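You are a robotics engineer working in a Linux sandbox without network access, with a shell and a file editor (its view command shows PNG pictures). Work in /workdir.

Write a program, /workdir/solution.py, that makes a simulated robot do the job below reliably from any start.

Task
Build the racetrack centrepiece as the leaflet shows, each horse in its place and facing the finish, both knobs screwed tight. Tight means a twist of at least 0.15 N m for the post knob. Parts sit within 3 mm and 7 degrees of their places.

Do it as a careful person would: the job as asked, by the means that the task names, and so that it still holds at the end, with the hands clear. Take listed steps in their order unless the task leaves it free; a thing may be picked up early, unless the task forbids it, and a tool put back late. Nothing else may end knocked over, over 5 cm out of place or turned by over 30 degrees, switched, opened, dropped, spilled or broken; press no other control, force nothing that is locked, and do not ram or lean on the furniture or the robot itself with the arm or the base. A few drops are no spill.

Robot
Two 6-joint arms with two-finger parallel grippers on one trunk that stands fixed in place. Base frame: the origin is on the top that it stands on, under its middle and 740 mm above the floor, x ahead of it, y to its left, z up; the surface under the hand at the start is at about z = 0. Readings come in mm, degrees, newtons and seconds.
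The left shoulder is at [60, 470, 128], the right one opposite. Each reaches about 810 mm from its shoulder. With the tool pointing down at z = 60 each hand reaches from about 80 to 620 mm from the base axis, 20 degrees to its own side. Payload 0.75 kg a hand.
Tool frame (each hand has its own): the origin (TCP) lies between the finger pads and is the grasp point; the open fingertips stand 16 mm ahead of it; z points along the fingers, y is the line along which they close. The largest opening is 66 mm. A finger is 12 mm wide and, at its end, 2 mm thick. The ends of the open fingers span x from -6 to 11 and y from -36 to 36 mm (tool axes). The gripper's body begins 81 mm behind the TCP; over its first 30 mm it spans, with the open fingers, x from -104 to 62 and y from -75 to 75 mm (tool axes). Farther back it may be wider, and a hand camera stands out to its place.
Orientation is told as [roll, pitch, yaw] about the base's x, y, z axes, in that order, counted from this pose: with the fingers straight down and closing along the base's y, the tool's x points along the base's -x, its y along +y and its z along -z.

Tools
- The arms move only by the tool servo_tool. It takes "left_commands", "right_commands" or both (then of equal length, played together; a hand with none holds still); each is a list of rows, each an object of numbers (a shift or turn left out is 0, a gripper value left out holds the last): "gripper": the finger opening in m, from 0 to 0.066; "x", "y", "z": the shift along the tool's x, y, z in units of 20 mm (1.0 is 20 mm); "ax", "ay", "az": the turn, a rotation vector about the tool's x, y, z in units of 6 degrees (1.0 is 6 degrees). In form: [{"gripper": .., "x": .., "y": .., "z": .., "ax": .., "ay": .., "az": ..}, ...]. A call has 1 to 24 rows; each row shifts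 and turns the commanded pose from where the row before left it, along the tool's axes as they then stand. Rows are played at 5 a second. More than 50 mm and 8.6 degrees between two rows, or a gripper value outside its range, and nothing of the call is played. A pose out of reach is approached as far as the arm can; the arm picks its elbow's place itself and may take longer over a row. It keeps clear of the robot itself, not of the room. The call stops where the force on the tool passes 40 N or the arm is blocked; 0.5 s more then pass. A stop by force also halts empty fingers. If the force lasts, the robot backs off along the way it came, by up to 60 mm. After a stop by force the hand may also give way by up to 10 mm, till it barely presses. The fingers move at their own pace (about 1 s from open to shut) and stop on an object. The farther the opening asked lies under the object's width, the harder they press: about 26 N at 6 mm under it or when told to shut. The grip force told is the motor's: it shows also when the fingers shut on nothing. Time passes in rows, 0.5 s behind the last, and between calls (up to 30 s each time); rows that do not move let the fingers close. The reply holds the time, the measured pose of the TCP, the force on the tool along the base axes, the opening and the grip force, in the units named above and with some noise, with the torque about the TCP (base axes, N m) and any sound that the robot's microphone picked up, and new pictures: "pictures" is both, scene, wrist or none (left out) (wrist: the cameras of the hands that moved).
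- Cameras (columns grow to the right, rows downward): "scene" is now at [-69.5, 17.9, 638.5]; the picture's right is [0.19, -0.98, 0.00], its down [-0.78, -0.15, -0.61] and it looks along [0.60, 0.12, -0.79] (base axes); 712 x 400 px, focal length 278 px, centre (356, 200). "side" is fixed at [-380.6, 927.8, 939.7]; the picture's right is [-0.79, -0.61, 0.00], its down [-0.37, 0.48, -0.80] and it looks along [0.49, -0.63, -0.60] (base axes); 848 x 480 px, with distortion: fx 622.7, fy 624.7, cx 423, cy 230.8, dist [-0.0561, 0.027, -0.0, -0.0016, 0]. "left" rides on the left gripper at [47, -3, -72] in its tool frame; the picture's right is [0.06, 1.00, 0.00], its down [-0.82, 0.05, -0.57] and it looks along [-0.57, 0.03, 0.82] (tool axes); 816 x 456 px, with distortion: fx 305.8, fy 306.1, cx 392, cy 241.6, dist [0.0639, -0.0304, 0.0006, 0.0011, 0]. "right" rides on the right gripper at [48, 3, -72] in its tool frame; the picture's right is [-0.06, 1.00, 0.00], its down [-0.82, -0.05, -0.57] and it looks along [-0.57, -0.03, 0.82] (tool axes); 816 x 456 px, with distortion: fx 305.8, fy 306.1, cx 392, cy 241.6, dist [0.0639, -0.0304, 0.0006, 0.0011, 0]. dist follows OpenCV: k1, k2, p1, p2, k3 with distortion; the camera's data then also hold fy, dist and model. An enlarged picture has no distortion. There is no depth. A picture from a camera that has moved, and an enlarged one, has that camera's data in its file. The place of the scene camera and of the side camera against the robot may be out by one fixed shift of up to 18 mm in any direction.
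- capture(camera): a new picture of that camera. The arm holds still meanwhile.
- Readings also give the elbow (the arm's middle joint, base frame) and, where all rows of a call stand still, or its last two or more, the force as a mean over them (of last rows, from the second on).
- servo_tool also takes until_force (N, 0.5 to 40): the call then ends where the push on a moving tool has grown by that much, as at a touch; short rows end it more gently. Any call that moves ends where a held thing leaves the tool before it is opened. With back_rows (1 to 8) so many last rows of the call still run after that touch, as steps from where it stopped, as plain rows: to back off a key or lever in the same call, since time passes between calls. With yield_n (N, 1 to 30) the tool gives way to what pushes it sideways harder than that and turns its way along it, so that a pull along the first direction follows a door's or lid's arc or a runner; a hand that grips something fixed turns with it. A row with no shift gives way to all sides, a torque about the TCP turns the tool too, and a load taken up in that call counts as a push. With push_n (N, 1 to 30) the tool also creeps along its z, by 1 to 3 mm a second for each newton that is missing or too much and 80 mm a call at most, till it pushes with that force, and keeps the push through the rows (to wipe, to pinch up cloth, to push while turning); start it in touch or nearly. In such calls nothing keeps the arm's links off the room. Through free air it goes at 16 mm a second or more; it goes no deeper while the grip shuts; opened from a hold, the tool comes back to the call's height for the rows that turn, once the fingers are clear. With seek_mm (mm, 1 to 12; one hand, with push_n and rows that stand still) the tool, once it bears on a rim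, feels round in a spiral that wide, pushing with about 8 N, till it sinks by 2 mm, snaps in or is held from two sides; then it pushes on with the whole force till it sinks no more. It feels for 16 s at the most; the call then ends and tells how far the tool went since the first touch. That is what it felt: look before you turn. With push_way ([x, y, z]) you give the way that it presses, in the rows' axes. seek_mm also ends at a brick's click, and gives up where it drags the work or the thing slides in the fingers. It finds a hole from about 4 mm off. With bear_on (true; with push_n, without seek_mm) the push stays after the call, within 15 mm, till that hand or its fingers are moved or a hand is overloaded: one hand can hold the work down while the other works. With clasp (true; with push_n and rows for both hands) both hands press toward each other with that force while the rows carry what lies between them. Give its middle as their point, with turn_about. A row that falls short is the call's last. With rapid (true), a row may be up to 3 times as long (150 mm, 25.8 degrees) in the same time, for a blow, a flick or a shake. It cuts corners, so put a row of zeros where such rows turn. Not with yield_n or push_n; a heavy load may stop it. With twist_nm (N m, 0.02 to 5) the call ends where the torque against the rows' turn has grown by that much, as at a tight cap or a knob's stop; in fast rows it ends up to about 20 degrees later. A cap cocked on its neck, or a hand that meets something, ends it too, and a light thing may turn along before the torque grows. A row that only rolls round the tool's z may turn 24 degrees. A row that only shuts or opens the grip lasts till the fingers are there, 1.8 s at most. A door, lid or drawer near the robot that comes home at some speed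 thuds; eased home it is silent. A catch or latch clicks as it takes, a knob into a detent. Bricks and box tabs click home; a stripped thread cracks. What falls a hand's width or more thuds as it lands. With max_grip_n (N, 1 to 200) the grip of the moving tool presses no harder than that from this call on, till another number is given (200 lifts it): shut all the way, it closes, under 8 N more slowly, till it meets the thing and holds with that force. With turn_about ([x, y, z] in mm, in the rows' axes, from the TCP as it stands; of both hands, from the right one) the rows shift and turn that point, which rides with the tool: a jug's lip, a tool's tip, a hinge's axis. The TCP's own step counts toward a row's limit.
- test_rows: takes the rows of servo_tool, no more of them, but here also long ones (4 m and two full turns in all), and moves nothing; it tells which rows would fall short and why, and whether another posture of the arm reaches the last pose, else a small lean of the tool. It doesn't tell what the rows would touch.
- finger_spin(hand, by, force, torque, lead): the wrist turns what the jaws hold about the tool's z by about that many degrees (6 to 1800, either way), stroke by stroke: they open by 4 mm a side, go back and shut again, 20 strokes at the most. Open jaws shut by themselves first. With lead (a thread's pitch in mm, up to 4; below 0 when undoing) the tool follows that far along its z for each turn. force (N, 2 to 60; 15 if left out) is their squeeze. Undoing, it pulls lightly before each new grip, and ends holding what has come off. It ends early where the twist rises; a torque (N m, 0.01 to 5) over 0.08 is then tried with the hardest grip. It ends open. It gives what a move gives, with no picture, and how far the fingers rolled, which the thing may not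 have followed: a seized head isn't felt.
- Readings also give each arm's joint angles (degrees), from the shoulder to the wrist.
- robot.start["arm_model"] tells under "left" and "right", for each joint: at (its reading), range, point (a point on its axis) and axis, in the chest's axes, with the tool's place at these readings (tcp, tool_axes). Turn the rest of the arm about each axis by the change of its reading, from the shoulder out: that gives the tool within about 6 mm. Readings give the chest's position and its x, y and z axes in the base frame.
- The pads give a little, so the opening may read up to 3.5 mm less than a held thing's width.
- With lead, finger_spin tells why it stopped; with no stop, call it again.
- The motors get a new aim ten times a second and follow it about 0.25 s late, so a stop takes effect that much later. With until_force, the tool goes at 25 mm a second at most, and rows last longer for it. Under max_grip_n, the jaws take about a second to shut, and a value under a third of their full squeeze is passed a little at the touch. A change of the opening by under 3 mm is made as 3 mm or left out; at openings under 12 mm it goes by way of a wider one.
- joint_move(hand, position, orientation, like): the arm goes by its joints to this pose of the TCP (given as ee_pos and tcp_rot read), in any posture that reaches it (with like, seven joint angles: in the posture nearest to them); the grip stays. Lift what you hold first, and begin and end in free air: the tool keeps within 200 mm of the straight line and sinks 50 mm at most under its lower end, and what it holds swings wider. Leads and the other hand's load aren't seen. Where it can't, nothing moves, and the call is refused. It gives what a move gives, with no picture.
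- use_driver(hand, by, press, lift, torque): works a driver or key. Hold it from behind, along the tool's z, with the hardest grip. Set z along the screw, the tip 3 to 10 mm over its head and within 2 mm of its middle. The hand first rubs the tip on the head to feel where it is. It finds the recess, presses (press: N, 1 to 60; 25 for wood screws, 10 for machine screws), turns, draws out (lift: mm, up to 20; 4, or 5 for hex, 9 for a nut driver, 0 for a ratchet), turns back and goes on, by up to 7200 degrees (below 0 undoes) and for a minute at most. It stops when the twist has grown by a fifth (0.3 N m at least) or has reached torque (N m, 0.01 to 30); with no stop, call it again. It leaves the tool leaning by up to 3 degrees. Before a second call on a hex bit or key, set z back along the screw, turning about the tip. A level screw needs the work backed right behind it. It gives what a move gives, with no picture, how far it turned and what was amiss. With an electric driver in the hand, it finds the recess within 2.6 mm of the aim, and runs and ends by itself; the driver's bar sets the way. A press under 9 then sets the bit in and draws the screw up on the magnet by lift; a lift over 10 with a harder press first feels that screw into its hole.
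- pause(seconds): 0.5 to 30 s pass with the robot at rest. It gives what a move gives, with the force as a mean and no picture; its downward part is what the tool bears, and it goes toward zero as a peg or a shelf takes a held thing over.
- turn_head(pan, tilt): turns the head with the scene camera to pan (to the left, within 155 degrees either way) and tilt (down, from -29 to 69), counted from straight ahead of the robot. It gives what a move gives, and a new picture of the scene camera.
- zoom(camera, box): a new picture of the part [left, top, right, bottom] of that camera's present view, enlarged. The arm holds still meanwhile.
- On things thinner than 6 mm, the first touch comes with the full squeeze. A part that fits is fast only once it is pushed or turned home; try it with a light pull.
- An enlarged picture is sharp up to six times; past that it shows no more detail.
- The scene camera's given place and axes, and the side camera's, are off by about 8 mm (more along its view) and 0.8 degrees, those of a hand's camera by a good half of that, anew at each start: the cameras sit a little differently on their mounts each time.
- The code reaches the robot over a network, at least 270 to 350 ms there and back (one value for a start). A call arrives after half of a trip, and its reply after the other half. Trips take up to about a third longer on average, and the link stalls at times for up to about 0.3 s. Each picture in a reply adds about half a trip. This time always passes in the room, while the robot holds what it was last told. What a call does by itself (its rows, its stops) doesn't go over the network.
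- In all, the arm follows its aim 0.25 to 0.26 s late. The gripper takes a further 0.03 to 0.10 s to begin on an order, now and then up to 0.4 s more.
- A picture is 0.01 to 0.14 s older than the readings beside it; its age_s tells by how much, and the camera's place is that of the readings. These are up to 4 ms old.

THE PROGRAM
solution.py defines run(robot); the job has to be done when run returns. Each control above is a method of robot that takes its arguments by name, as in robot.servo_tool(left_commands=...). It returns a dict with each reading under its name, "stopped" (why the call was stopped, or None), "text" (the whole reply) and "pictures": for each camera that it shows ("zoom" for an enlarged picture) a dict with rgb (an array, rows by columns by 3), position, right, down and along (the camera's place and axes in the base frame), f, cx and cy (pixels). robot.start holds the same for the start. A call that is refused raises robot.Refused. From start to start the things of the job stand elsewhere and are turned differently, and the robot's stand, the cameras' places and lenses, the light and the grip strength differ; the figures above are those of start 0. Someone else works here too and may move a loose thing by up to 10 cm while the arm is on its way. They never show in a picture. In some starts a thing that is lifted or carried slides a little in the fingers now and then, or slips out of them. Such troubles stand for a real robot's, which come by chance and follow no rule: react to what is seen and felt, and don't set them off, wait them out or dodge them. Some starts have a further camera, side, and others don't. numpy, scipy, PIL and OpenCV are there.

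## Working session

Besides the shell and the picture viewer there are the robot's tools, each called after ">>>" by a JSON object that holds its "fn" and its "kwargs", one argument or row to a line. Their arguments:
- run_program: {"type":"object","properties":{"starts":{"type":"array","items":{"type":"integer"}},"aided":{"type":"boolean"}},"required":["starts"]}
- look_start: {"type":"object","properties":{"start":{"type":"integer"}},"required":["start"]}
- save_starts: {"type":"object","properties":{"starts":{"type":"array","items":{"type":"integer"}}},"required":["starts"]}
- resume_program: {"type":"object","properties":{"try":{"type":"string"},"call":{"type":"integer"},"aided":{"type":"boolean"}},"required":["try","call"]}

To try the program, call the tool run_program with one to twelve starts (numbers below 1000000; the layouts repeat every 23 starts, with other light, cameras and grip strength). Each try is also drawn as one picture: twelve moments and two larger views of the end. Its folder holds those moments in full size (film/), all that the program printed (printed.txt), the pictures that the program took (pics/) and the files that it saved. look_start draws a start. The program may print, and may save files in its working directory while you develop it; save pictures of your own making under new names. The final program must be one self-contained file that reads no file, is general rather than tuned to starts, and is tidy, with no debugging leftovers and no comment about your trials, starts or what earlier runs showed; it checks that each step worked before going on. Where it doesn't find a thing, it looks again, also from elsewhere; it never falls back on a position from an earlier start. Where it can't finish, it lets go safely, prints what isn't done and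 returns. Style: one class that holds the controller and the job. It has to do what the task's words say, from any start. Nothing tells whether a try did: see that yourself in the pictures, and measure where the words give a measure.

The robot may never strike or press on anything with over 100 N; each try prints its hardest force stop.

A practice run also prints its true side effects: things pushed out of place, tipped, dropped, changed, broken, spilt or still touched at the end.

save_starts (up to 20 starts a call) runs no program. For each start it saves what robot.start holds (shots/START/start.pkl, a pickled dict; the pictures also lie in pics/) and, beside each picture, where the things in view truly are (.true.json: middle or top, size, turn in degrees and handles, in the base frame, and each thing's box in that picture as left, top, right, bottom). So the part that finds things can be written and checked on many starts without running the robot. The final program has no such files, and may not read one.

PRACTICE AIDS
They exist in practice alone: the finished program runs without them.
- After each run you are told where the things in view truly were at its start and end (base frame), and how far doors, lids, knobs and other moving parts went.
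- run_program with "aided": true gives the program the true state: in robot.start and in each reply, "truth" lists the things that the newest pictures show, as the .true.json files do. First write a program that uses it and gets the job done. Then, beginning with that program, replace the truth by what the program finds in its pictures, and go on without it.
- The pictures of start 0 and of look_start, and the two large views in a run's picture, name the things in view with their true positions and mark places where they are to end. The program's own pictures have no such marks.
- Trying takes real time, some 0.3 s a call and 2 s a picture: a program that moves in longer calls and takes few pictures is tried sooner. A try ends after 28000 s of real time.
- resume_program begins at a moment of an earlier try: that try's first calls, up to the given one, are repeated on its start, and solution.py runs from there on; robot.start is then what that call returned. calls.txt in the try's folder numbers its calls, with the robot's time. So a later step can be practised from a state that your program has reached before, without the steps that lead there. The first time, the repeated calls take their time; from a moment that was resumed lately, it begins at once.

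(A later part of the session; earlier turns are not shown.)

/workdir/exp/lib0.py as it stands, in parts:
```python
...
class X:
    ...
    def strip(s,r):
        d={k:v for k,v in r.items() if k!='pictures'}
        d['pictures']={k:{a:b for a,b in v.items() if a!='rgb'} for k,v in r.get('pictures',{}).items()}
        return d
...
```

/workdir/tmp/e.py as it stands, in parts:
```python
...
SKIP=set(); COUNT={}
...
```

```bash
cd /workdir; cat > tmp/dl.sh <<'EOF'
# brief event log
grep -E "DROP|TROUBLE|LOCATE|examined|LAY|SITS|NOTE|STOP|REFUSED|SKIP|PICK|MOVE" $1/log.txt | python3 -c "
import sys,re
out=[]
for l in sys.stdin:
    l=re.sub(r'\s+',' ',l.strip()); l=re.sub(r' t [\d.]+$','',l); l=re.sub(r'(\d\d|[1-9])\.\d*',r'\1',l).replace('[ ','[').replace(' ]',']').replace('0.','.')
    l=l.replace('slant ','s').replace('width ','w').replace('skew 0 ','').replace('cost ','c').replace('examined','ex').replace('TROUBLE the','!').replace('left','L').replace('right','R')
    if l.startswith('ex') and float(l.split()[1])<0.42: l='ex '+l.split()[1]
    if 'slipped out' in l or 'LOCATE' in l: continue
    if 'PICK' in l: l=l.split(' at ')[0]
    out.append(('\n' if 'PICK' in l or 'DROP ' in l else ' | ')+l[:130])
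print(''.join(out))"
EOF
for s in 48 50 54; do echo "=== $s"; bash tmp/dl.sh runs/027_start$s; done
```

```text
=== 48

[37] PICK purple horse R s30 w13 c2 | [44] MOVE R c.8 goal
[46] DROP purple horse [339 -280 87] height 43 | DROPPED [([334, -277, 38], -96, 0)] | ex .78 [.8 .86 .65 .69 .] [337 -282 17 -. -. -96]
[74] PICK purple horse R s15 w13 c3 | [81] MOVE R c2 goal
[103] PICK yellow horse R s4 w13 c.2 | [111] MOVE R c.1 goal
[131] PICK blue horse R s8 w13 c.5 | [138] MOVE R c.4 goal
[140] DROP blue horse [355 -156 92] height 45 | DROPPED [([350, -153, 51], -93, 0)] | ex .72 [.77 .79 .77 .92 .06] [354 -156 32 1 -.59 -93]
[171] PICK blue horse R s9 w13 c.5 | [178] MOVE R c.3 goal
[198] PICK red horse R s4 w13 c.1 | [206] MOVE R c.1 goal
[227] PICK fence L s30 w10 c4 | [236] MOVE L c2 goal
[238] DROP fence [254 206 107] height 73 | DROPPED [([249, 220, 23], -83, 89), ([282, 268, 30], -92, 0), ([331, 267, 30], -92, 0)] | ex .63 [.79 .67 .62 .79 .06] [243 215 23 67 75 73]
[269] PICK fence L s15 w24 c10 | [277] MOVE L c5 handover | [291] MOVE R c.3 goal
[319] PICK fence L s4 w10 c.3 | [328] MOVE L c.3 goal
[348] PICK fence L s0 w10 c.2 | [355] MOVE L c.1 goal
[357] DROP fence [391 144 93] height 61 | DROPPED [([413, 157, 25], -92, 89)] | ex .78 [.91 .79 .62 .92 .] [406 152 23 70 67 67]
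[388] PICK fence L s7 w24 c11 | [396] MOVE L c9 handover | [410] MOVE R c6 goal
[430] PICK fence L s15 w10 c.7 | [440] MOVE L c.3 goal
[460] PICK bush L s45 w29 c3 | [468] MOVE L c2 goal
[471] DROP bush [443 89 95] height 44 | DROPPED [] | ex .51 [.71 .5 .51 .67 .06] [502 -38 11 22 -104 -129]
[504] PICK bush L s41 w29 skew -24 c15 | [513] ! bush was missed | ex .22 | ex .68 [.77 .6 .68 .73 .] [508 -62 10 -79 51 91]
[556] PICK bush R s17 w23 c11 | [563] MOVE R c6 handover | [577] MOVE L c.3 goal
[598] PICK bush R s8 w29 c.2 | [607] MOVE R c.1 goal
[629] PICK podium R s15 w38 c1 | [636] MOVE R c2 goal
[638] DROP podium [80 -194 77] height 63 | DROPPED [([146, -156, 16], -37, 180)] | ex .90 [.84 .93 .95 .68 .] [149 -157 19 . 180 .]
[671] PICK podium R s30 w38 c10 | [680] MOVE R c9 handover | [693] MOVE L c3 goal
[717] PICK trophy L s15 w26 c.6 | [725] ! trophy was missed | ex .75 [.62 .69 .93 .8 .] [449 454 -1 . . 14]
[751] PICK trophy L s15 w26 c.4 | [758] MOVE L c.3 goal
[776] PICK post L s45 w16 c4 | [783] MOVE L c2 goal
[785] DROP post [288 327 131] height 23 | DROPPED [([294, 390, 26], 56, 90), ([338, 367, 73], -92, 0)] | ex .69 [.61 .76 .69 .79 .] [283 335 27 -53 77 53]
[818] PICK post L s45 w16 c4 | [825] MOVE L c2 goal
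[850] PICK post L s0 w16 c6 | [857] MOVE L c5 handover | [871] MOVE R c.1 goal
[893] PICK banner R s0 w18 c.1 | [900] MOVE R c.1 goal
[902] DROP banner [571 -339 70] height 55 | DROPPED [([567, -332, 13], 65, 0)] | ex .85 [.79 .84 .93 .96 .] [570 -338 -1 . . 64]
[933] PICK banner R s0 w18 c.1 | [940] MOVE R c.1 goal
=== 50

[37] PICK purple horse R s30 w13 c2
[40] PICK purple horse R s30 w13 c2 | [47] MOVE R c5 [-160 53 .]
[50] DROP purple horse [339 -46 77] height 26 | DROPPED [([318, -38, 55], 159, 68)] | ex .61 [.62 .68 .71 .76 .06] [336 -45 47 -90 17 134]
[85] PICK purple horse L s38 w13 c2 | [94] MOVE L c1 goal
[114] PICK yellow horse R s8 w13 c.3 | [123] MOVE R c.3 goal
[150] PICK blue horse R s15 w13 c.7 | [157] MOVE R c.6 goal
[160] DROP blue horse [387 24 86] height 39 | DROPPED [([385, 23, 51], -88, 1)] | ex .69 [.62 .85 .79 .86 .06] [386 24 26 1 .55 -88]
[195] PICK blue horse L s7 w13 c.2 | [202] MOVE L c.2 goal
[223] PICK red horse R s0 w13 c.1 | [232] MOVE R c.2 goal
[260] PICK fence L s15 w10 c2 | [269] MOVE L c1 goal
[271] DROP fence [429 43 78] height 46 | DROPPED [([444, 19, 25], -88, 89)] | ex .39 | ex .44 [.51 .4 .4 .84 .] [525 -67 33 124 129 .] | ex .27 | ex .41 | ex .38 | ex .45 [.47 .41 .46 .86 .] [517 -80 10 . . 92] | ex .39 | ex .46 [.4 .43 .56 .85 .] [546 130 5 70 -67 -67] | ex .42 [.57 .43 .25 .57 .] [517 -64 11 . . 92] | ex .29 | ex .35 | ex .34 | ex .27 | ex .35 | ex .26 | ex .32 | ex .27 | ex .20 | ex .37 | ex .31 | ex .28 | ex .29 | ex .34 | ex .40 | ex .38 | ex .44 [.42 .37 .54 .63 .] [456 16 11 . . 91] | ex .24 | ex .26 | ex .41 | ex .22 | ex .29 | ex .72 [.69 .81 .67 .89 .] [434 18 23 68 70 70]
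[666] PICK fence L s7 w24 c10 | [674] MOVE L c5 handover | [687] MOVE R c.5 goal
[710] PICK fence L s0 w10 c.1 | [719] MOVE L c.1 goal
[740] PICK fence L s0 w10 c.2 | [747] MOVE L c.1 goal
[750] DROP fence [416 118 75] height 42 | DROPPED [([427, 100, 25], -79, 89)] | ex .31 | ex .36 | ex .34 | ex .30 | ex .31 | ex .34 | ex .38 | ex .65 [.64 .62 .71 .9 .] [418 98 24 63 77 77]
[863] PICK fence L s0 w24 c11 | [871] MOVE L c9 handover | [884] MOVE R c5 handover | [897] MOVE L c.5 goal
[932] PICK fence L s15 w10 c.8 | [940] MOVE L c.4 goal
[962] PICK bush R s0 w29 c5 | [971] MOVE R c5 [. -85 .]
[974] DROP bush [275 -132 121] height 70 | DROPPED [([243, -121, 33], -14, 81)] | ex .30 | ex .69 [.63 .76 .69 .63 .] [241 -135 32 -53 69 61]
[1061] PICK bush R s8 w23 c6 | [1068] MOVE R c6 handover | [1081] MOVE L c.2 goal
[1104] PICK bush R s8 w29 c.3 | [1113] MOVE R c.9 goal
[1143] PICK podium R s30 w38 c4 | [1150] MOVE R c7 goal
[1152] DROP podium [445 -383 83] height 70 | DROPPED [([483, -348, 19], 52, 90)] | ex .83 [.86 .89 .75 .89 .] [482 -345 18 30 86 -30]
[1183] PICK podium R s15 w38 c6 | [1190] MOVE R c6 handover | [1203] MOVE L c.6 goal
[1227] PICK trophy L s15 w26 c.3 | [1234] MOVE L c.2 goal
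[1252] PICK post L s45 w16 c3 | [1259] MOVE L c2 goal
[1261] DROP post [284 348 135] height 32 | DROPPED [([312, 406, 26], 58, 90), ([334, 405, 73], -91, 0)] | ex .73 [.63 .84 .73 .72 .] [288 355 23 -49 79 49]
[1295] PICK post L s45 w16 c3 | [1303] MOVE L c1 goal
[1337] PICK post L s0 w16 c5 | [1344] MOVE L c5 handover | [1358] MOVE R c.1 goal
[1393] PICK banner R s0 w18 c.1 | [1400] MOVE R c.1 goal
[1402] DROP banner [536 -306 88] height 74 | DROPPED [([526, -333, 9], 145, 90)] | ex .89 [.78 .92 .95 .85 .] [534 -321 8 86 -27 -27]
[1433] PICK banner R s0 w26 c9 | [1440] MOVE R c9 handover | [1453] MOVE L c5 handover | [1466] MOVE R c.2 goal
=== 54

[38] PICK purple horse R s30 w13 c2 | [45] MOVE R c1 goal
[47] DROP purple horse [301 75 122] height 75 | DROPPED [] | ex .72 [.82 .8 .73 .87 .06] [310 -53 68 -118 -130 -5]
[80] PICK purple horse R s10 w13 c6 | [89] MOVE R c7 handover | [102] MOVE L c.9 goal
[122] PICK yellow horse R s15 w13 c.5 | [131] MOVE R c.2 goal
[153] PICK blue horse R s15 w13 c.6 | [160] MOVE R c.4 goal
[162] DROP blue horse [203 -157 87] height 60 | DROPPED [([201, -151, 39], -88, 2)] | ex .63 [.54 .8 .72 .72 .06] [202 -150 19 2 1 -87]
[193] PICK blue horse R s17 w13 c.8 | [200] MOVE R c.4 goal
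[220] PICK red horse R s0 w13 c.1 | [227] MOVE R c.0 goal
[250] PICK fence L s8 w10 c.6 | [259] MOVE L c.8 goal
[261] DROP fence [199 332 88] height 55 | DROPPED [([204, 315, 23], -94, 89), ([241, 352, 30], -95, 14), ([286, 349, 30], -95, 0)] | ex .76 [.71 .84 .7 .62 .] [193 315 21 71 66 66]
[294] PICK fence L s8 w10 c.7 | [301] MOVE L c.9 goal
[323] PICK fence L s0 w10 c.2 | [330] MOVE L c.1 goal
[360] PICK fence L s0 w10 c.2 | [367] MOVE L c.1 goal
[369] DROP fence [342 218 69] height 37 | DROPPED [([326, 215, 25], -91, 89)] | ex .31 | ex .39 | ex .39 | ex .34 | ex .40 | ex .29 | ex .38 | ex .41 | ex .31 | ex .24 | ex .27 | ex .57 [.59 .59 .72 .93 .06] [338 214 23 -65 -64 70]
[518] PICK fence L s9 w24 c12 | [525] MOVE L c10 handover | [538] MOVE R c5 handover | [553] MOVE L c.6 goal
[589] PICK fence L s0 w24 c14 | [592] TROUBLE no fence can be taken | ex .75 [.78 .76 .71 .84 .] [197 315 21 71 65 65] | [618] TROUBLE no fence can be taken | ex .75 [.79 .77 .69 .83 .] [197 316 21 71 65 65] | [644] TROUBLE no fence can be taken | ex .79 [.84 .78 .76 .83 .] [197 316 21 71 65 65] | [670] TROUBLE no fence can be taken | ex .77 [.8 .78 .72 .84 .] [197 316 21 71 65 65] | SKIP ('fence', (-238, -85, 0), 0) | [696] TROUBLE no fence can be taken
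[703] PICK bush R s0 w29 c4
[711] PICK bush R s4 w29 c4 | [719] MOVE R c4 [. -85 .]
[722] DROP bush [165 -79 115] height 64 | DROPPED [] | ex .63 [.59 .7 .59 .73 .] [40 -60 11 2 81 -3]
[784] PICK bush R s37 w29 c8 | [791] MOVE R c6 [. -85 .]
[819] PICK bush L s8 w29 c.1 | [828] MOVE L c.3 goal
[882] PICK bush R s27 w23 c9 | [891] MOVE R c5 handover | REFUSED joint_move it found no way there; nothing moved | [907] MOVE L c.1 goal
[928] PICK podium R s15 w38 c3 | [937] MOVE R c3 goal
[939] DROP podium [466 -226 37] height 23 | DROPPED [([463, -227, 16], -121, 0)] | ex .89 [.85 .88 .94 .99 .] [465 -227 11 . . 12]
[970] PICK podium R s15 w38 c3 | [977] MOVE R c5 goal
[1004] PICK trophy L s4 w26 c.1 | [1009] ! trophy is not where it was | ex .75 [.67 .79 .79 .9 .] [416 321 -2 . . .]
[1035] PICK trophy L s4 w26 c.1 | [1042] MOVE L c.1 goal
[1060] PICK post L s15 w16 c1 | [1067] MOVE L c.8 goal
[1070] DROP post [335 -66 150] height 42 | DROPPED [([336, -65, 86], 92, 0)] | ex .70 [.8 .64 .65 .74 .] [336 -64 21 . . -.72]
[1106] PICK post R s0 w16 c.1 | [1113] MOVE R c.1 goal
[1135] PICK post L s8 w16 c.2 | [1144] MOVE L c.2 goal
[1160] PICK banner R s0 w18 c.1 | [1169] MOVE R c.2 goal
[1171] DROP banner [513 -303 64] height 47 | DROPPED [([506, -306, 9], -4, 90)] | ex .90 [.87 .86 .95 .87 .] [505 -319 9 4 125 125]
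[1202] PICK banner R s0 w26 c7 | [1209] MOVE R c8 handover | [1222] MOVE L c3 goal
```

```bash
cd /workdir; for s in 53 57; do echo "=== $s"; bash tmp/dl.sh runs/027_start$s | sed -E 's/( \| ex -?\.?[0-9]*){4,}/ | ex.../g' | grep -v -E "^\[[0-9]+\] PICK[^|]*\| \[[0-9]+\] MOVE . c[.0-9]* goal$" | cut -c1-420; done
```

```text
=== 53

[74] DROP yellow horse [333 -3 118] height 70 | DROPPED [] | ex .39 | SKIP ('yellow horse', (-185, -52, 0), 0) | [255] TROUBLE a yellow horse was not found
[300] DROP red horse [374 -270 66] height 22 | DROPPED [([361, -270, 38], -91, 0)] | ex .82 [.76 .89 .81 .84 .] [374 -268 17 -. -. -90]
[331] PICK red horse R s0 w13 c.1 | [338] MOVE R c.1 goal | [409] ! red horse does not go in | [415] MOVE R c.9 goal | [485] ! red horse does not go in | [491] MOVE R c8 [-185 -52 .] | STOP 493 servo_tool stopped in row 14 (R hand): the held thing L the tool; the commanded pose is now the measured one | ex .59 [.69 .62 .63 .73 .06] [361 -117 33 88 -28 -46]
[525] PICK red horse R s4 w37 c10 | [534] ! red horse was missed | ex .65 [.7 .63 .61 .84 .] [364 -115 33 88 -28 -45] | SKIP ('red horse', (-65, -17, 0), 0)
[605] DROP fence [281 24 78] height 45 | DROPPED [([246, 29, 25], -94, 89)] | ex .50 [.56 1 .06] [647 -237 38 22 -54 -19]
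[635] PICK fence L s0 w10 c.2 | [645] MOVE L c.1 goal | [694] ! fence does not sit | ex .60 [.73 .84 .4 .64 .06] [236 -21 22 2 2 -93]
[724] PICK fence R s0 w10 c.1 | [731] MOVE R c.1 goal | [766] ! fence does not sit | ex .62 [.77 .85 .41 .64 .06] [237 -21 23 2 3 -93]
[796] PICK fence R s0 w10 c.1 | [804] MOVE R c.1 goal | [872] ! fence does not go in | [878] MOVE R c.5 goal | SKIP ('fence', (-103, -85, 0), 0) | [942] ! R arm does not reach | ex .69 [.78 .83 .43 .61 .] [240 -19 23 2 3 -94]
[1011] DROP fence [251 114 76] height 44 | DROPPED [([241, 26, 25], -117, 89), ([239, 118, 38], -96, 6)] | ex... [.66 .55 .63 .83 .] [260 20 25 54 -88 -88]
[1184] PICK fence R s0 w24 c6 | [1194] MOVE R c5 handover | [1207] MOVE L c.4 goal | [1296] ! fence does not go in | [1302] MOVE L c1 goal | [1395] ! fence does not go in | [1401] MOVE L c1 goal
[1492] DROP bush [439 -71 95] height 43 | DROPPED [([489, -20, 13], 179, 81)] | ex .65 [.64 .75 .56 .67 .] [499 -33 12 -65 62 74]
[1532] PICK bush R s22 w23 skew -24 c19 | [1539] ! fingers landed on the bush | ex .66 [.8 .59 .59 .76 .] [499 -33 11 -65 62 75]
[1569] PICK bush R s22 w23 skew -24 c19 | [1574] ! fingers landed on the bush | ex .67 [.78 .66 .56 .73 .] [499 -34 11 -65 62 75]
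[1604] PICK bush R s22 w23 skew -24 c19 | [1609] ! fingers landed on the bush | ex .70 [.77 .62 .7 .65 .] [500 -33 12 -65 61 75]
[1639] PICK bush R s22 w23 skew -24 c18 | SKIP ('bush', (-70, 126, 0), 0) | [1644] ! fingers landed on the bush
[1692] DROP trophy [129 151 64] height 46 | DROPPED [([93, 116, 12], -37, 87)] | ex .81 [.71 .81 .9 .91 .] [113 132 9 90 48 -95]
[1726] PICK trophy R s12 w22 c5 | [1733] MOVE R c5 handover | [1746] MOVE L c.3 goal
[1804] DROP post [288 -73 170] height 62 | DROPPED [([288, 7, 28], 6, 90)] | ex... [.39 .49 .49 .89 .] [173 86 8 -52 78 52] | ex... [.72 .7 .56 .83 .] [311 -45 27 -80 61 80]
[2005] PICK post L s0 w16 c6 | [2012] MOVE L c5 handover | [2026] MOVE R c.1 goal
=== 57

[75] DROP yellow horse [411 -92 65] height 18 | DROPPED [([416, -96, 49], -93, 0)]
[145] DROP red horse [347 53 104] height 58 | DROPPED [([348, -54, 39], 86, 160)] | ex .72 [.77 .73 .85 .82 .06] [343 -44 56 121 112 -21]
[178] PICK red horse R s25 w13 c6 | [187] MOVE R c6 handover | [201] MOVE L c.4 goal
[258] DROP fence [275 147 76] height 44 | DROPPED [([269, 104, 25], -108, 89)] | ex .52 [.85 .76 .52 .06 .] [357 473 15 -. -. -99]
[289] PICK fence L s4 w10 c.3 | [296] MOVE L c.1 goal | [359] ! fence does not sit | ex .57 [.53 .69 .69 .64 .06] [275 148 22 -2 -2 -94]
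[385] PICK fence L s0 w10 c.2 | [392] MOVE L c.2 goal | [450] ! fence does not sit | ex .51 [.51 .72 .46 .45 .06] [276 147 23 -3 2 85]
[476] PICK fence L s1 w10 c.2 | [483] MOVE L c.2 goal | [554] ! fence does not go in | [560] MOVE L c.3 goal | SKIP ('fence', (-103, -85, 0), 0) | [643] ! fence does not sit | ex .50 [.48 .6 .43 .7 .] [254 109 24 76 56 56]
[669] PICK fence L s0 w24 c11 | [676] MOVE L c10 handover | [690] MOVE R c5 handover | [704] MOVE L c.6 goal
[734] DROP fence [348 436 88] height 57 | DROPPED [([355, 423, 23], -135, 89)] | ex .31 | ex .42 [.47 .52 .27 .65 .] [345 401 34 165 70 .] | ex .24 | ex .47 [.55 .62 .24 .46 .] [-14 694 10 . . 86] | ex .50 [.46 .64 .59 .7 .06] [334 425 16 60 25 40]
[809] PICK fence L s27 w24 c12 | [812] ! fence is not where it was | ex .39 | ex .23 | ex .42 [.61 .24 .41 .45 .] [-13 696 10 . . 86] | ex... [.65 .71 .59 .85 .] [309 125 24 59 -82 -82]
[913] PICK fence L s0 w24 c11 | [920] MOVE L c10 handover | [934] MOVE R c5 handover | [951] MOVE L c.5 goal
[972] PICK bush R s4 w29 c4 | [981] MOVE R c4 [. -85 .]
[1032] PICK bush R s23 w23 c5 | [1041] MOVE R c5 handover
[1042] DROP bush [240 -122 88] height 51 | DROPPED [] | ex .14 | SKIP ('bush', (-70, 126, 0), 0) | [1175] TROUBLE a bush was not found
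[1181] PICK podium R s15 w38 c4 | [1184] ! podium is not where it was | ex... [.85 .78 .85 .65 .] [463 -140 10 42 11 -145]
[1239] PICK podium R s18 w38 c5 | [1246] MOVE R c4 [. -85 .]
[1269] PICK podium L s0 w38 c.0 | [1278] MOVE L c.2 goal | ex .75 [.65 .92 .69 .81 .] [486 670 -3 . . .]
[1331] DROP trophy [490 182 71] height 33 | DROPPED [([495, 179, 56], -49, 5)]
[1392] DROP post [268 44 131] height 24 | DROPPED [([272, 42, 75], 176, 1)] | ex... [.77 .61 .7 .37 .06] [268 44 14 -.17 -.56 79]
[1558] PICK banner R s30 w18 c4 | [1568] MOVE R c2 goal | [1666] ! banner does not go in | [1672] LAY DOWN R [124 53 23 -71 -124 -26] | ex .58 [.69 .5 .57 .37 .] [313 226 19 -. -. -94] | SITS already | ex .87 [.81 .85 .96 .92 .] [120 59 -1 . . 120]
```

```bash
cd /workdir && for s in 55; do echo "=== $s"; bash tmp/dl.sh runs/027_start$s | sed -E 's/( \| ex -?\.?[0-9]*){4,}/ | ex.../g' | grep -v -E "^\[[0-9]+\] PICK[^|]*\| \[[0-9]+\] MOVE . c[.0-9]* goal$" | cut -c1-330 | head -42; done
```

```text
=== 55

[73] DROP yellow horse [270 63 71] height 24 | DROPPED [([275, 60, 51], -92, 1)]
[129] DROP red horse [329 -116 76] height 29 | DROPPED [([334, -118, 51], -91, 0)] | ex .81 [.85 .85 .92 .86 .06] [329 -117 29 -.27 -.6 -90]
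[241] DROP fence [235 -16 76] height 42 | DROPPED [([259, -44, 25], -89, 89)] | ex... [.72 .74 .66 .72 .] [242 -42 24 68 70 70]
[366] PICK fence L s0 w10 c.3 | [373] MOVE L c.1 goal | [402] TROUBLE no fence can be taken | ex .68 [.7 .68 .62 .63 .] [241 -42 23 68 70 70] | [432] TROUBLE no fence can be taken | ex .65 [.65 .71 .59 .77 .] [243 -42 24 68 70 70] | [462] TROUBLE no fence can be taken | ex .69 [.72 .69 .62 .66 .] [241 -42 24 68 70 70] | [492] TR
[553] PICK bush R s30 w29 c6 | [560] MOVE R c5 [-150 126 .]
[581] PICK bush L s15 w29 c.4 | [591] MOVE L c.3 goal | [598] ! board is not where it was | STOP 599 servo_tool stopped in row 6 (L hand): the arm was blocked; the commanded pose is now the measured one | [600] ! L arm was stopped on its way | STOP 601 servo_tool stopped in row 8 (L hand): the held thing L the tool; the commande
[633] PICK purple horse L s3 w13 c.1 | [640] MOVE L c.1 goal | [649] ! board is not where it was | [654] MOVE L c.1 goal | [663] ! board is not where it was | [668] MOVE L c.1 goal | [677] ! board is not where it was | [682] MOVE L c.1 goal | [691] ! board is not where it was | [696] MOVE L c.1 goal | [705] ! board is not where 
[753] PICK yellow horse L s3 w13 c.1 | [760] MOVE L c.1 goal | [768] ! board is not where it was | [773] MOVE L c.1 goal | [782] ! board is not where it was | [787] MOVE L c.1 goal | [796] ! board is not where it was | [801] MOVE L c.1 goal | [810] ! board is not where it was | [815] MOVE L c.1 goal | SKIP ('yellow horse', (-185
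[861] PICK blue horse L s12 w37 c7 | [866] ! fingers landed on the blue horse | ex .59 [.53 .62 .6 .8 .] [366 243 38 88 -33 -36]
[893] PICK blue horse L s12 w37 c7 | [901] ! blue horse was missed | ex .58 [.53 .63 .59 .79 .] [367 243 38 88 -31 -35]
[928] PICK blue horse L s12 w37 c7 | [936] ! blue horse was missed | ex .58 [.54 .6 .6 .8 .] [369 246 38 89 -30 -34]
[963] PICK blue horse L s12 w37 c7 | [971] ! blue horse was missed | ex .57 [.53 .61 .58 .8 .] [370 247 38 89 -28 -32] | SKIP ('blue horse', (-160, 53, 0), 0) | ex .25 | ex .23 | ex .51 [.5 .61 .61 .67 .06] [337 122 41 72 -64 -68] | [1105] TROUBLE no red horse can be taken | ex .52 [.52 .61 .39 .5 .] [338 122 41 72 -65 -68] | [1
[1654] PICK fence L s22 w10 c2 | [1662] MOVE L c.7 goal | [1686] ! L arm does not reach | [1689] MOVE L c5 [-238 85 .] | [1781] ! fence does not go in | [1785] MOVE L c.7 goal
[1805] PICK fence R s0 w24 c7 | [1810] ! fence is not where it was | ex .59 [.64 .66 .64 .67 .06] [266 -32 33 10 -1 -150]
[1867] PICK fence L s7 w10 c.3 | [1872] ! fence is not where it was | ex... [.87 .87 .93 .94 .] [408 112 19 . . 86] | SITS already | ex .65 [.78 .72 .62 .59 .06] [446 23 23 1 4 .53]
[2050] PICK bush L s11 w29 c.5 | [2058] MOVE L c.2 goal | [2065] ! board is not where it was | STOP 2066 servo_tool stopped in row 6 (L hand): the arm was blocked; the commanded pose is now the measured one | [2067] ! L arm was stopped on its way | [2075] MOVE L c.2 goal
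[2102] PICK bush R s4 w29 c4 | [2111] MOVE R c4 [. -85 .]
[2114] DROP bush [306 -21 84] height 33 | DROPPED [([368, -15, 45], -104, 157)] | ex .23 | ex .09 | SKIP ('bush', (-70, 126, 0), 0) | [2292] TROUBLE a bush was not found
[2299] PICK podium R s15 w38 c5 | [2306] MOVE R c5 [. -85 .]
[2378] PICK trophy L s0 w26 c.0 | [2381] ! trophy is not where it was | ex .80 [.77 .78 .86 .86 .] [508 459 -.98 . . .]
[2416] DROP trophy [513 393 53] height 35 | DROPPED [([496, 415, 12], 42, 87)] | ex .84 [.83 .86 .82 .89 .] [503 401 10 -97 40 102]
[2538] DROP post [348 526 153] height 48 | DROPPED [] | ex .73 [.65 .74 .78 .94 .] [398 553 8 -52 78 52]
```

```bash
cd /workdir && awk '/^\[581\]/{f=1} f' runs/027_start55/log.txt | head -48 | cut -c1-170; cat tmp/t15.py; ls runs/027_start55/v | sed -n '/058[0-9]/,/0612/p' | tr '\n' ' '
```

```text
[581] PICK bush left slant 15 width 29 skew 0 cost 0.4 at [447.55  23.72  20.11] t 907.5
  look bush 0.69 1.00 [ 0.22 -0.95  0.26  0.    0.    0.  ]
  search 0.70 [ 0. -1.  1.  0.  0.  0.] []
  settle [-0.39  1.29 -0.79] 1.35
  grip 26.9 of 29
  held 0.81 [(116, 0.81)] [ 1.    0.2  -3.6   0.86 -3.6  -0.03] [0.61 0.22 0.92 0.82 1.46 0.98]
[591] MOVE left cost 0.3 goal t 929.2
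  board 0.52 [-0.78 -1.07  0.    0.    0.    0.41]
  error 0.18 [(36, 0.11), (16, 0.05), (185, 0.22)] [ 0.51  0.47 -0.6   0.01 -0.04  0.01] [0.19 0.44 0.5 ]
  error 0.19 [(106, 0.17), (38, 0.11), (124, 0.23), (197, 0.2)] [ 0.73  2.32 -0.02  0.03 -0.05 -0.21] [0.23 0.18 0.86]
  error 0.23 [(114, 0.16), (20, 0.05), (130, 0.33), (141, 0.24)] [ 2.47  2.67 -0.08 -0.03  0.12 -0.09] [0.13 0.39 0.92]
  truth [446.0, 101.0, 42.0] 118.0 1 want [447.5 105.5  34.9]
[598] TROUBLE the board is not where it was
STOP 599 servo_tool stopped in row 6 (left hand): the arm was blocked; the commanded pose is now the measured one
[600] TROUBLE the left arm was stopped on its way
STOP 601 servo_tool stopped in row 8 (left hand): the held thing left the tool; the commanded pose is now the measured one
[602] TROUBLE the bush slipped out
  board 0.07 [-2.44 -0.52  0.    0.    0.   -0.33]
  stands purple horse 0.14/0.91 0.19/0.97 0.17/0.96
  stands yellow horse 0.12/0.95 0.05/0.95 0.11/0.94
  stands blue horse 0.05/0.92 0.04/0.97 0.10/0.94
  stands red horse 0.02/0.94 0.07/0.95 0.09/0.97
  stands fence 0.15/0.90 0.06/0.87 0.13/0.74
  stands fence 0.09/0.89 0.14/0.87 0.09/0.88
  stands fence 0.08/0.93 0.04/0.86 0.03/0.84
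  board 0.07 [ 0.82 -0.84  0.    0.    0.   -0.54]
  tray [ 0.  0.  0.  0.  0. -0.]
  tray [ 0.  0.  0.  0.  0. -0.]
[623] LOCATE purple horse t 946.7
  [626] lead [323.36 348.38  45.05] 0.51 0.65 [307.14 337.05  44.61]
  [629] lead [307.14 337.05  44.61] 0.53 0.87 [313.54 347.11  44.79]
  [632] lead [307.14 337.05  44.61] 0.41 0.94 [335.42 326.86  43.25]
  examined 0.71 [0.76 0.81 0.74 0.8  0.06] [309.45 340.27  37.2    2.04   2.97 -71.24]
[633] PICK purple horse left slant 3 width 13 skew 0 cost 0.1 at [309.45 340.27  37.2 ] t 969.7
  look purple horse 0.92 1.00 [ 0.56 -0.57 -0.08 -0.01 -0.    0.17]
  settle [0.32 0.67 0.23] 0.75
  grip 11.2 of 13
  held 0.90 [(50, 0.91)] [-0.98  0.28 -2.24  0.5  -0.34  0.14] [0.54 0.39 0.86 1.53 1.78 0.43]
[640] MOVE left cost 0.1 goal t 983.0
  board 0.06 [-2.13 -1.    0.    0.    0.   -0.38]
  error 0.12 [(94, 0.1), (46, 0.15)] [ 1.49  0.87 -0.73 -0.01 -0.03 -0.05] [0.35 0.3  0.34]
  error 0.15 [(54, 0.05), (177, 0.17)] [-0.4   0.46  0.03  0.    0.02  0.01] [0.25 0.22 0.94]
  error 0.10 [(243, 0.09), (248, 0.1)] [ 0.69  1.23 -0.16 -0.02 -0.03 -0.01] [0.16 0.24 0.75]
  truth [346.0, 132.0, 66.0] -92.0 23 want [340.2 133.5  40.6]
[649] TROUBLE the board is not where it was
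  board 0.07 [-1.37 -0.99  0.    0.    0.   -0.38]
[654] MOVE left cost 0.1 goal t 996.5
  board 0.07 [ 1.06 -0.98  0.    0.    0.   -0.5 ]
import sys,glob; sys.path.insert(0,'tmp')
from ov import *
ims=[]
for a in sys.argv[1:]:
    run,n=a.split(':'); f=glob.glob(f'runs/{run}/v/{int(n):04d}_*.pkl')[0]
    b,v=loadv(f); H,W=v.rgb.shape[:2]
    it=[(MOUTHS,b.board)]+[(a.held.part.kind.shape,b.tool(h)@a.held.in_hand,(0,255,255),1) for h,a in b.arm.items() if a.held]
    it+=[(p.kind.shape,p.pose,(255,0,255),1) for p in b.parts if p.pose is not None and not any(a.held and a.held.part is p for a in b.arm.values()) and carry(inv(v.pose),p.pose[:3,3])[2]>30]
    ims.append(draw(v,it,b.screens(v),box=np.array([0,0,W,H]),size=(660,370),count=200))
mont(ims,'tmp/a.png',min(3,len(ims)))
0580_zscene.pkl 0581_zleft.pkl 0587_left.pkl 0591_left.pkl 0592_zscene.pkl 0595_left.pkl 0596_zscene.pkl 0597_zright.pkl 0605_zscene.pkl 0607_zscene.pkl 0608_zscene.pkl 0609_zleft.pkl 0610_zright.pkl 0611_zscene.pkl 0613_zscene.pkl 0623_pano.pkl 0626_left.pkl 0629_left.pkl 0632_left.pkl 0636_left.pkl 0640_left.pkl 0641_zscene.pkl 0643_zscene.pkl 0646_left.pkl 0647_zscene.pkl 0648_zright.pkl 0652_zscene.pkl 0654_zscene.pkl 0655_zscene.pkl 0657_zscene.pkl 0660_left.pkl 0661_zscene.pkl 0662_zright.pkl 0666_zscene.pkl 0668_zscene.pkl 0669_zscene.pkl 0671_zscene.pkl 0674_left.pkl 0675_zscene.pkl 0676_zright.pkl 0680_zscene.pkl 0682_zscene.pkl 0683_zscene.pkl 0685_zscene.pkl 0688_left.pkl 0689_zscene.pkl 0690_zright.pkl 0694_zscene.pkl 0696_zscene.pkl 0697_zscene.pkl 0699_zscene.pkl 0702_left.pkl 0703_zscene.pkl 0704_zright.pkl 0708_zscene.pkl 0710_zscene.pkl 0711_zscene.pkl 0713_zscene.pkl 0716_left.pkl 0717_zscene.pkl 0718_zright.pkl 0722_zscene.pkl 0724_zscene.pkl 0732_zscene.pkl 0734_zscene.pkl 0744_pano.pkl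 0747_left.pkl 0750_left.pkl 0753_left.pkl 0756_left.pkl 0760_left.pkl 0761_zscene.pkl 0765_left.pkl 0766_zscene.pkl 0767_zright.pkl 0771_zscene.pkl 0773_zscene.pkl 0774_zscene.pkl 0776_zscene.pkl 0779_left.pkl 0780_zscene.pkl 0781_zright.pkl 0785_zscene.pkl 0787_zscene.pkl 0788_zscene.pkl 0790_zscene.pkl 0793_left.pkl 0794_zscene.pkl 0795_zright.pkl 0799_zscene.pkl 0801_zscene.pkl 0802_zscene.pkl 0804_zscene.pkl 0807_left.pkl 0808_zscene.pkl 0809_zright.pkl 0813_zscene.pkl 0815_zscene.pkl 0816_zscene.pkl 0818_zscene.pkl 0821_left.pkl 0822_zscene.pkl 0823_zright.pkl 0827_zscene.pkl 0829_zscene.pkl 0837_zscene.pkl 0839_zscene.pkl 0849_pano.pkl 0852_left.pkl 0855_left.pkl 0858_left.pkl 0861_left.pkl 0864_left.pkl 0869_zscene.pkl 0871_zscene.pkl 0872_zscene.pkl 0874_zscene.pkl 0884_pano.pkl 0887_left.pkl 0890_left.pkl 0893_left.pkl 0897_left.pkl 0904_zscene.pkl 0906_zscene.pkl 0907_zscene.pkl 0909_zscene.pkl 0919_pano.pkl 0922_left.pkl 0925_left.pkl 0928_left.pkl 0932_left.pkl 0939_zscene.pkl 0941_zscene.pkl 0942_zscene.pkl 0944_zscene.pkl 0954_pano.pkl 0957_left.pkl 0960_left.pkl 0963_left.pkl 0967_left.pkl 0974_zscene.pkl 0976_zscene.pkl 0977_zscene.pkl 0979_zscene.pkl 0989_pano.pkl 0992_left.pkl 0995_left.pkl 0998_left.pkl 1001_zscene.pkl 1003_zscene.pkl 1013_pano.pkl 1016_right.pkl 1021_left.pkl 1024_left.pkl 1029_right.pkl 1032_right.pkl 1037_left.pkl 1042_right.pkl 1047_left.pkl 1052_right.pkl 1055_right.pkl 1058_right.pkl 1061_right.pkl 1064_right.pkl 1069_left.pkl 1074_right.pkl 1079_left.pkl 1082_left.pkl 1087_right.pkl 1091_right.pkl 1097_left.pkl 1100_left.pkl 1105_right.pkl 1108_zscene.pkl 1110_zscene.pkl 1111_zscene.pkl 1113_zscene.pkl 1123_pano.pkl 1126_left.pkl 1131_right.pkl 1136_left.pkl 1139_zscene.pkl 1141_zscene.pkl 1142_zscene.pkl 1144_zscene.pkl 1154_pano.pkl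 1157_left.pkl 1160_left.pkl 1165_right.pkl 1168_zscene.pkl 1170_zscene.pkl 1171_zscene.pkl 1173_zscene.pkl 1183_pano.pkl 1186_left.pkl 1191_right.pkl 1196_left.pkl 1199_zscene.pkl 1201_zscene.pkl 1211_pano.pkl 1214_left.pkl 1217_left.pkl 1220_left.pkl 1223_zscene.pkl 1225_zscene.pkl 1235_pano.pkl 1238_left.pkl 1241_left.pkl 1244_left.pkl 1247_zscene.pkl 1249_zscene.pkl 1259_pano.pkl 1262_right.pkl 1267_left.pkl 1270_left.pkl 1274_left.pkl 1277_left.pkl 1280_left.pkl 1283_left.pkl 1288_right.pkl 1291_right.pkl 1294_right.pkl 1297_right.pkl 1302_left.pkl 1305_left.pkl 1310_right.pkl 1315_left.pkl 1318_left.pkl 1321_left.pkl 1324_left.pkl 1327_left.pkl 1330_left.pkl 1336_right.pkl 1341_left.pkl 1344_left.pkl 1347_left.pkl 1351_left.pkl 1354_left.pkl 1357_left.pkl 1360_left.pkl 1363_left.pkl 1366_left.pkl 1369_left.pkl 1374_right.pkl 1377_right.pkl 1380_right.pkl 1383_right.pkl 1388_left.pkl 1391_left.pkl 1394_left.pkl 1397_left.pkl 1400_left.pkl 1405_right.pkl 1408_right.pkl 1411_right.pkl 1414_right.pkl 1417_right.pkl 1420_right.pkl 1423_right.pkl 1426_right.pkl 1431_left.pkl 1434_left.pkl 1437_left.pkl 1440_left.pkl 1443_left.pkl 1446_left.pkl 1450_left.pkl 1453_left.pkl 1456_left.pkl 1459_left.pkl 1464_right.pkl 1467_right.pkl 1470_right.pkl 1474_right.pkl 1477_right.pkl 1480_right.pkl 1483_right.pkl 1488_left.pkl 1491_left.pkl 1494_left.pkl 1497_left.pkl 1500_left.pkl 1503_left.pkl 1506_left.pkl 1509_left.pkl 1512_left.pkl 1515_left.pkl 1521_right.pkl 1524_right.pkl 1527_right.pkl 1530_right.pkl 1533_right.pkl 1536_right.pkl 1543_left.pkl 1549_right.pkl 1552_right.pkl 1555_right.pkl 1558_right.pkl 1561_right.pkl 1564_right.pkl 1567_right.pkl 1570_right.pkl 1573_right.pkl 1576_right.pkl 1579_right.pkl 1585_left.pkl 1588_left.pkl 1591_left.pkl 1594_left.pkl 1597_left.pkl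 1600_left.pkl 1603_left.pkl 1606_left.pkl 1609_left.pkl 1612_left.pkl 1617_right.pkl 1620_right.pkl 1623_right.pkl 1626_right.pkl 1629_right.pkl 1633_right.pkl 1636_right.pkl 1639_right.pkl 1642_right.pkl 1645_right.pkl 1651_left.pkl 1654_left.pkl 1658_left.pkl 1662_left.pkl 1663_zscene.pkl 1665_zscene.pkl 1668_left.pkl 1669_zscene.pkl 1670_zright.pkl 1675_left.pkl 1676_zscene.pkl 1677_zright.pkl 1682_left.pkl 1683_zscene.pkl 1684_zright.pkl 1689_zscene.pkl 1690_zscene.pkl 1694_left.pkl 1695_zscene.pkl 1696_zright.pkl 1703_left.pkl 1704_zscene.pkl 1705_zright.pkl 1712_left.pkl 1713_zscene.pkl 1714_zright.pkl 1721_left.pkl 1722_zscene.pkl 1723_zright.pkl 1729_left.pkl 1730_zscene.pkl 1731_zright.pkl 1738_left.pkl 1739_zscene.pkl 1740_zright.pkl 1746_left.pkl 1747_zscene.pkl 1748_zright.pkl 1755_left.pkl 1756_zscene.pkl 1757_zright.pkl 1764_left.pkl 1765_zscene.pkl 1766_zright.pkl 1772_left.pkl 1773_zscene.pkl 1774_zright.pkl 1785_zscene.pkl 1786_zscene.pkl 1789_left.pkl 1790_zscene.pkl 1791_zright.pkl 1794_left.pkl 1795_zscene.pkl 1796_zright.pkl 1798_left.pkl 1799_zscene.pkl 1800_zright.pkl 1803_left.pkl 1804_zscene.pkl 1805_zright.pkl 1810_right.pkl 1813_zscene.pkl 1814_zscene.pkl 1815_zleft.pkl 1816_zright.pkl 1817_zscene.pkl 1827_pano.pkl 1830_right.pkl 1835_left.pkl 1840_right.pkl 1843_right.pkl 1847_right.pkl 1848_zscene.pkl 1851_right.pkl 1852_zscene.pkl 1853_zleft.pkl 1856_right.pkl 1857_zscene.pkl 1858_zleft.pkl 1860_right.pkl 1861_zscene.pkl 1862_zleft.pkl 1865_right.pkl 1866_zscene.pkl 1867_zleft.pkl 1872_left.pkl 1875_zscene.pkl 1876_zscene.pkl 1877_zleft.pkl 1878_zright.pkl 1879_zscene.pkl 1889_pano.pkl 1892_left.pkl 1895_left.pkl 1898_left.pkl 1902_left.pkl 1907_right.pkl 1910_right.pkl 1913_right.pkl 1916_right.pkl 1921_left.pkl 1926_right.pkl 1931_left.pkl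 1934_left.pkl 1939_right.pkl 1942_right.pkl 1947_left.pkl 1950_left.pkl 1953_left.pkl 1956_left.pkl 1959_left.pkl 1962_left.pkl 1965_left.pkl 1968_left.pkl 1972_left.pkl 1975_left.pkl 1978_left.pkl 1981_left.pkl 1984_left.pkl 1987_left.pkl 1990_left.pkl 1993_left.pkl 1996_left.pkl 1999_left.pkl 2002_left.pkl 2005_left.pkl 2008_left.pkl 2011_left.pkl 2014_left.pkl 2019_right.pkl 2024_left.pkl 2027_zscene.pkl 2037_pano.pkl 2040_left.pkl 2045_right.pkl 2050_left.pkl 2053_left.pkl 2058_left.pkl 2059_zscene.pkl 2062_left.pkl 2063_zscene.pkl 2064_zright.pkl 2070_zscene.pkl 2072_zscene.pkl 2073_zscene.pkl 2074_zleft.pkl 2075_zright.pkl 2076_zscene.pkl 2079_left.pkl 2080_zscene.pkl 2081_zright.pkl 2085_left.pkl 2086_zscene.pkl 2087_zright.pkl 2090_left.pkl 2091_zscene.pkl 2092_zright.pkl 2095_left.pkl 2096_zscene.pkl 2097_zright.pkl 2100_left.pkl 2101_zscene.pkl 2102_zright.pkl 2107_right.pkl 2111_right.pkl 2112_zscene.pkl 2122_zscene.pkl 2123_zscene.pkl 2124_zleft.pkl 2125_zright.pkl 2126_zscene.pkl 2136_pano.pkl 2139_right.pkl 2142_right.pkl 2145_right.pkl 2148_right.pkl 2151_right.pkl 2154_right.pkl 2157_right.pkl 2160_right.pkl 2163_right.pkl 2166_right.pkl 2169_right.pkl 2172_right.pkl 2175_right.pkl 2178_right.pkl 2181_right.pkl 2184_right.pkl 2187_right.pkl 2193_left.pkl 2196_left.pkl 2199_left.pkl 2202_left.pkl 2207_right.pkl 2210_right.pkl 2213_right.pkl 2216_right.pkl 2221_left.pkl 2224_left.pkl 2227_left.pkl 2230_left.pkl 2233_left.pkl 2236_left.pkl 2239_left.pkl 2242_left.pkl 2245_left.pkl 2250_right.pkl 2254_right.pkl 2259_left.pkl 2262_left.pkl 2265_left.pkl 2268_left.pkl 2271_left.pkl 2274_left.pkl 2277_left.pkl 2280_left.pkl 2283_left.pkl 2286_left.pkl 2289_left.pkl 2292_left.pkl 2295_zscene.pkl 2296_zscene.pkl 2297_zleft.pkl 2298_zright.pkl 2302_right.pkl 2306_right.pkl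 2307_zscene.pkl 2310_right.pkl 2311_zscene.pkl 2312_zleft.pkl 2315_right.pkl 2316_zscene.pkl 2317_zleft.pkl 2320_right.pkl 2321_zscene.pkl 2322_zleft.pkl 2326_right.pkl 2327_zscene.pkl 2328_zleft.pkl 2331_right.pkl 2332_zscene.pkl 2333_zleft.pkl 2338_left.pkl 2342_left.pkl 2343_zscene.pkl 2346_left.pkl 2347_zscene.pkl 2348_zright.pkl 2351_left.pkl 2352_zscene.pkl 2353_zright.pkl 2356_left.pkl 2357_zscene.pkl 2358_zright.pkl 2361_left.pkl 2362_zscene.pkl 2363_zright.pkl 2366_left.pkl 2367_zscene.pkl 2368_zright.pkl 2371_left.pkl 2372_zscene.pkl 2373_zright.pkl 2376_left.pkl 2377_zscene.pkl 2378_zright.pkl 2381_left.pkl 2384_zscene.pkl 2385_zscene.pkl 2386_zleft.pkl 2387_zright.pkl 2388_zscene.pkl 2398_pano.pkl 2401_left.pkl 2404_left.pkl 2407_left.pkl 2410_left.pkl 2414_left.pkl 2415_zscene.pkl 2424_zscene.pkl 2425_zscene.pkl 2426_zleft.pkl 2427_zright.pkl 2428_zscene.pkl 2438_pano.pkl 2441_left.pkl 2444_left.pkl 2447_left.pkl 2450_left.pkl 2454_left.pkl 2455_zscene.pkl 2458_left.pkl 2459_zscene.pkl 2460_zright.pkl 2463_left.pkl 2464_zscene.pkl 2465_zright.pkl 2468_left.pkl 2469_zscene.pkl 2470_zright.pkl 2475_left.pkl 2479_left.pkl 2480_zscene.pkl 2484_left.pkl 2485_zscene.pkl 2486_zright.pkl 2492_left.pkl 2493_zscene.pkl 2494_zright.pkl 2500_left.pkl 2501_zscene.pkl 2502_zright.pkl 2507_left.pkl 2508_zscene.pkl 2509_zright.pkl 2516_left.pkl 2517_zscene.pkl 2518_zright.pkl 2520_left.pkl 2521_zscene.pkl 2522_zright.pkl 2525_left.pkl 2526_zscene.pkl 2527_zright.pkl 2531_left.pkl 2536_left.pkl 2537_zscene.pkl 2546_zscene.pkl 2547_zscene.pkl 2548_zleft.pkl 2549_zright.pkl 2550_zscene.pkl 2560_pano.pkl 2563_left.pkl 2566_left.pkl 2569_left.pkl 2572_left.pkl 2575_left.pkl 2580_left.pkl 2581_zscene.pkl 2585_left.pkl 2586_zscene.pkl 2587_zright.pkl 2591_left.pkl 2592_zscene.pkl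 2593_zright.pkl 2600_left.pkl 2601_zscene.pkl 2602_zright.pkl 2609_left.pkl 2610_zscene.pkl 2611_zright.pkl 2615_left.pkl 2616_zscene.pkl 2617_zright.pkl 2624_left.pkl 2625_zscene.pkl 2626_zright.pkl 2633_left.pkl 2634_zscene.pkl 2635_zright.pkl 2637_left.pkl 2638_zscene.pkl 2639_zright.pkl 2642_left.pkl 2643_zscene.pkl 2644_zright.pkl 2650_right.pkl 2654_right.pkl 2655_zscene.pkl 2658_right.pkl 2659_zscene.pkl 2660_zleft.pkl 2663_right.pkl 2664_zscene.pkl 2665_zleft.pkl 2667_right.pkl 2668_zscene.pkl 2669_zleft.pkl 2672_right.pkl 2673_zscene.pkl 2674_zleft.pkl 2677_zscene.pkl 2678_zscene.pkl 2679_zleft.pkl 2680_zright.pkl 
```

```bash
cd /workdir
python3 tmp/t15.py 027_start55:580 027_start55:587 027_start55:591 027_start55:592 027_start55:595 027_start55:597 027_start55:605 027_start55:607 027_start55:623
```

```text
(no output)
```

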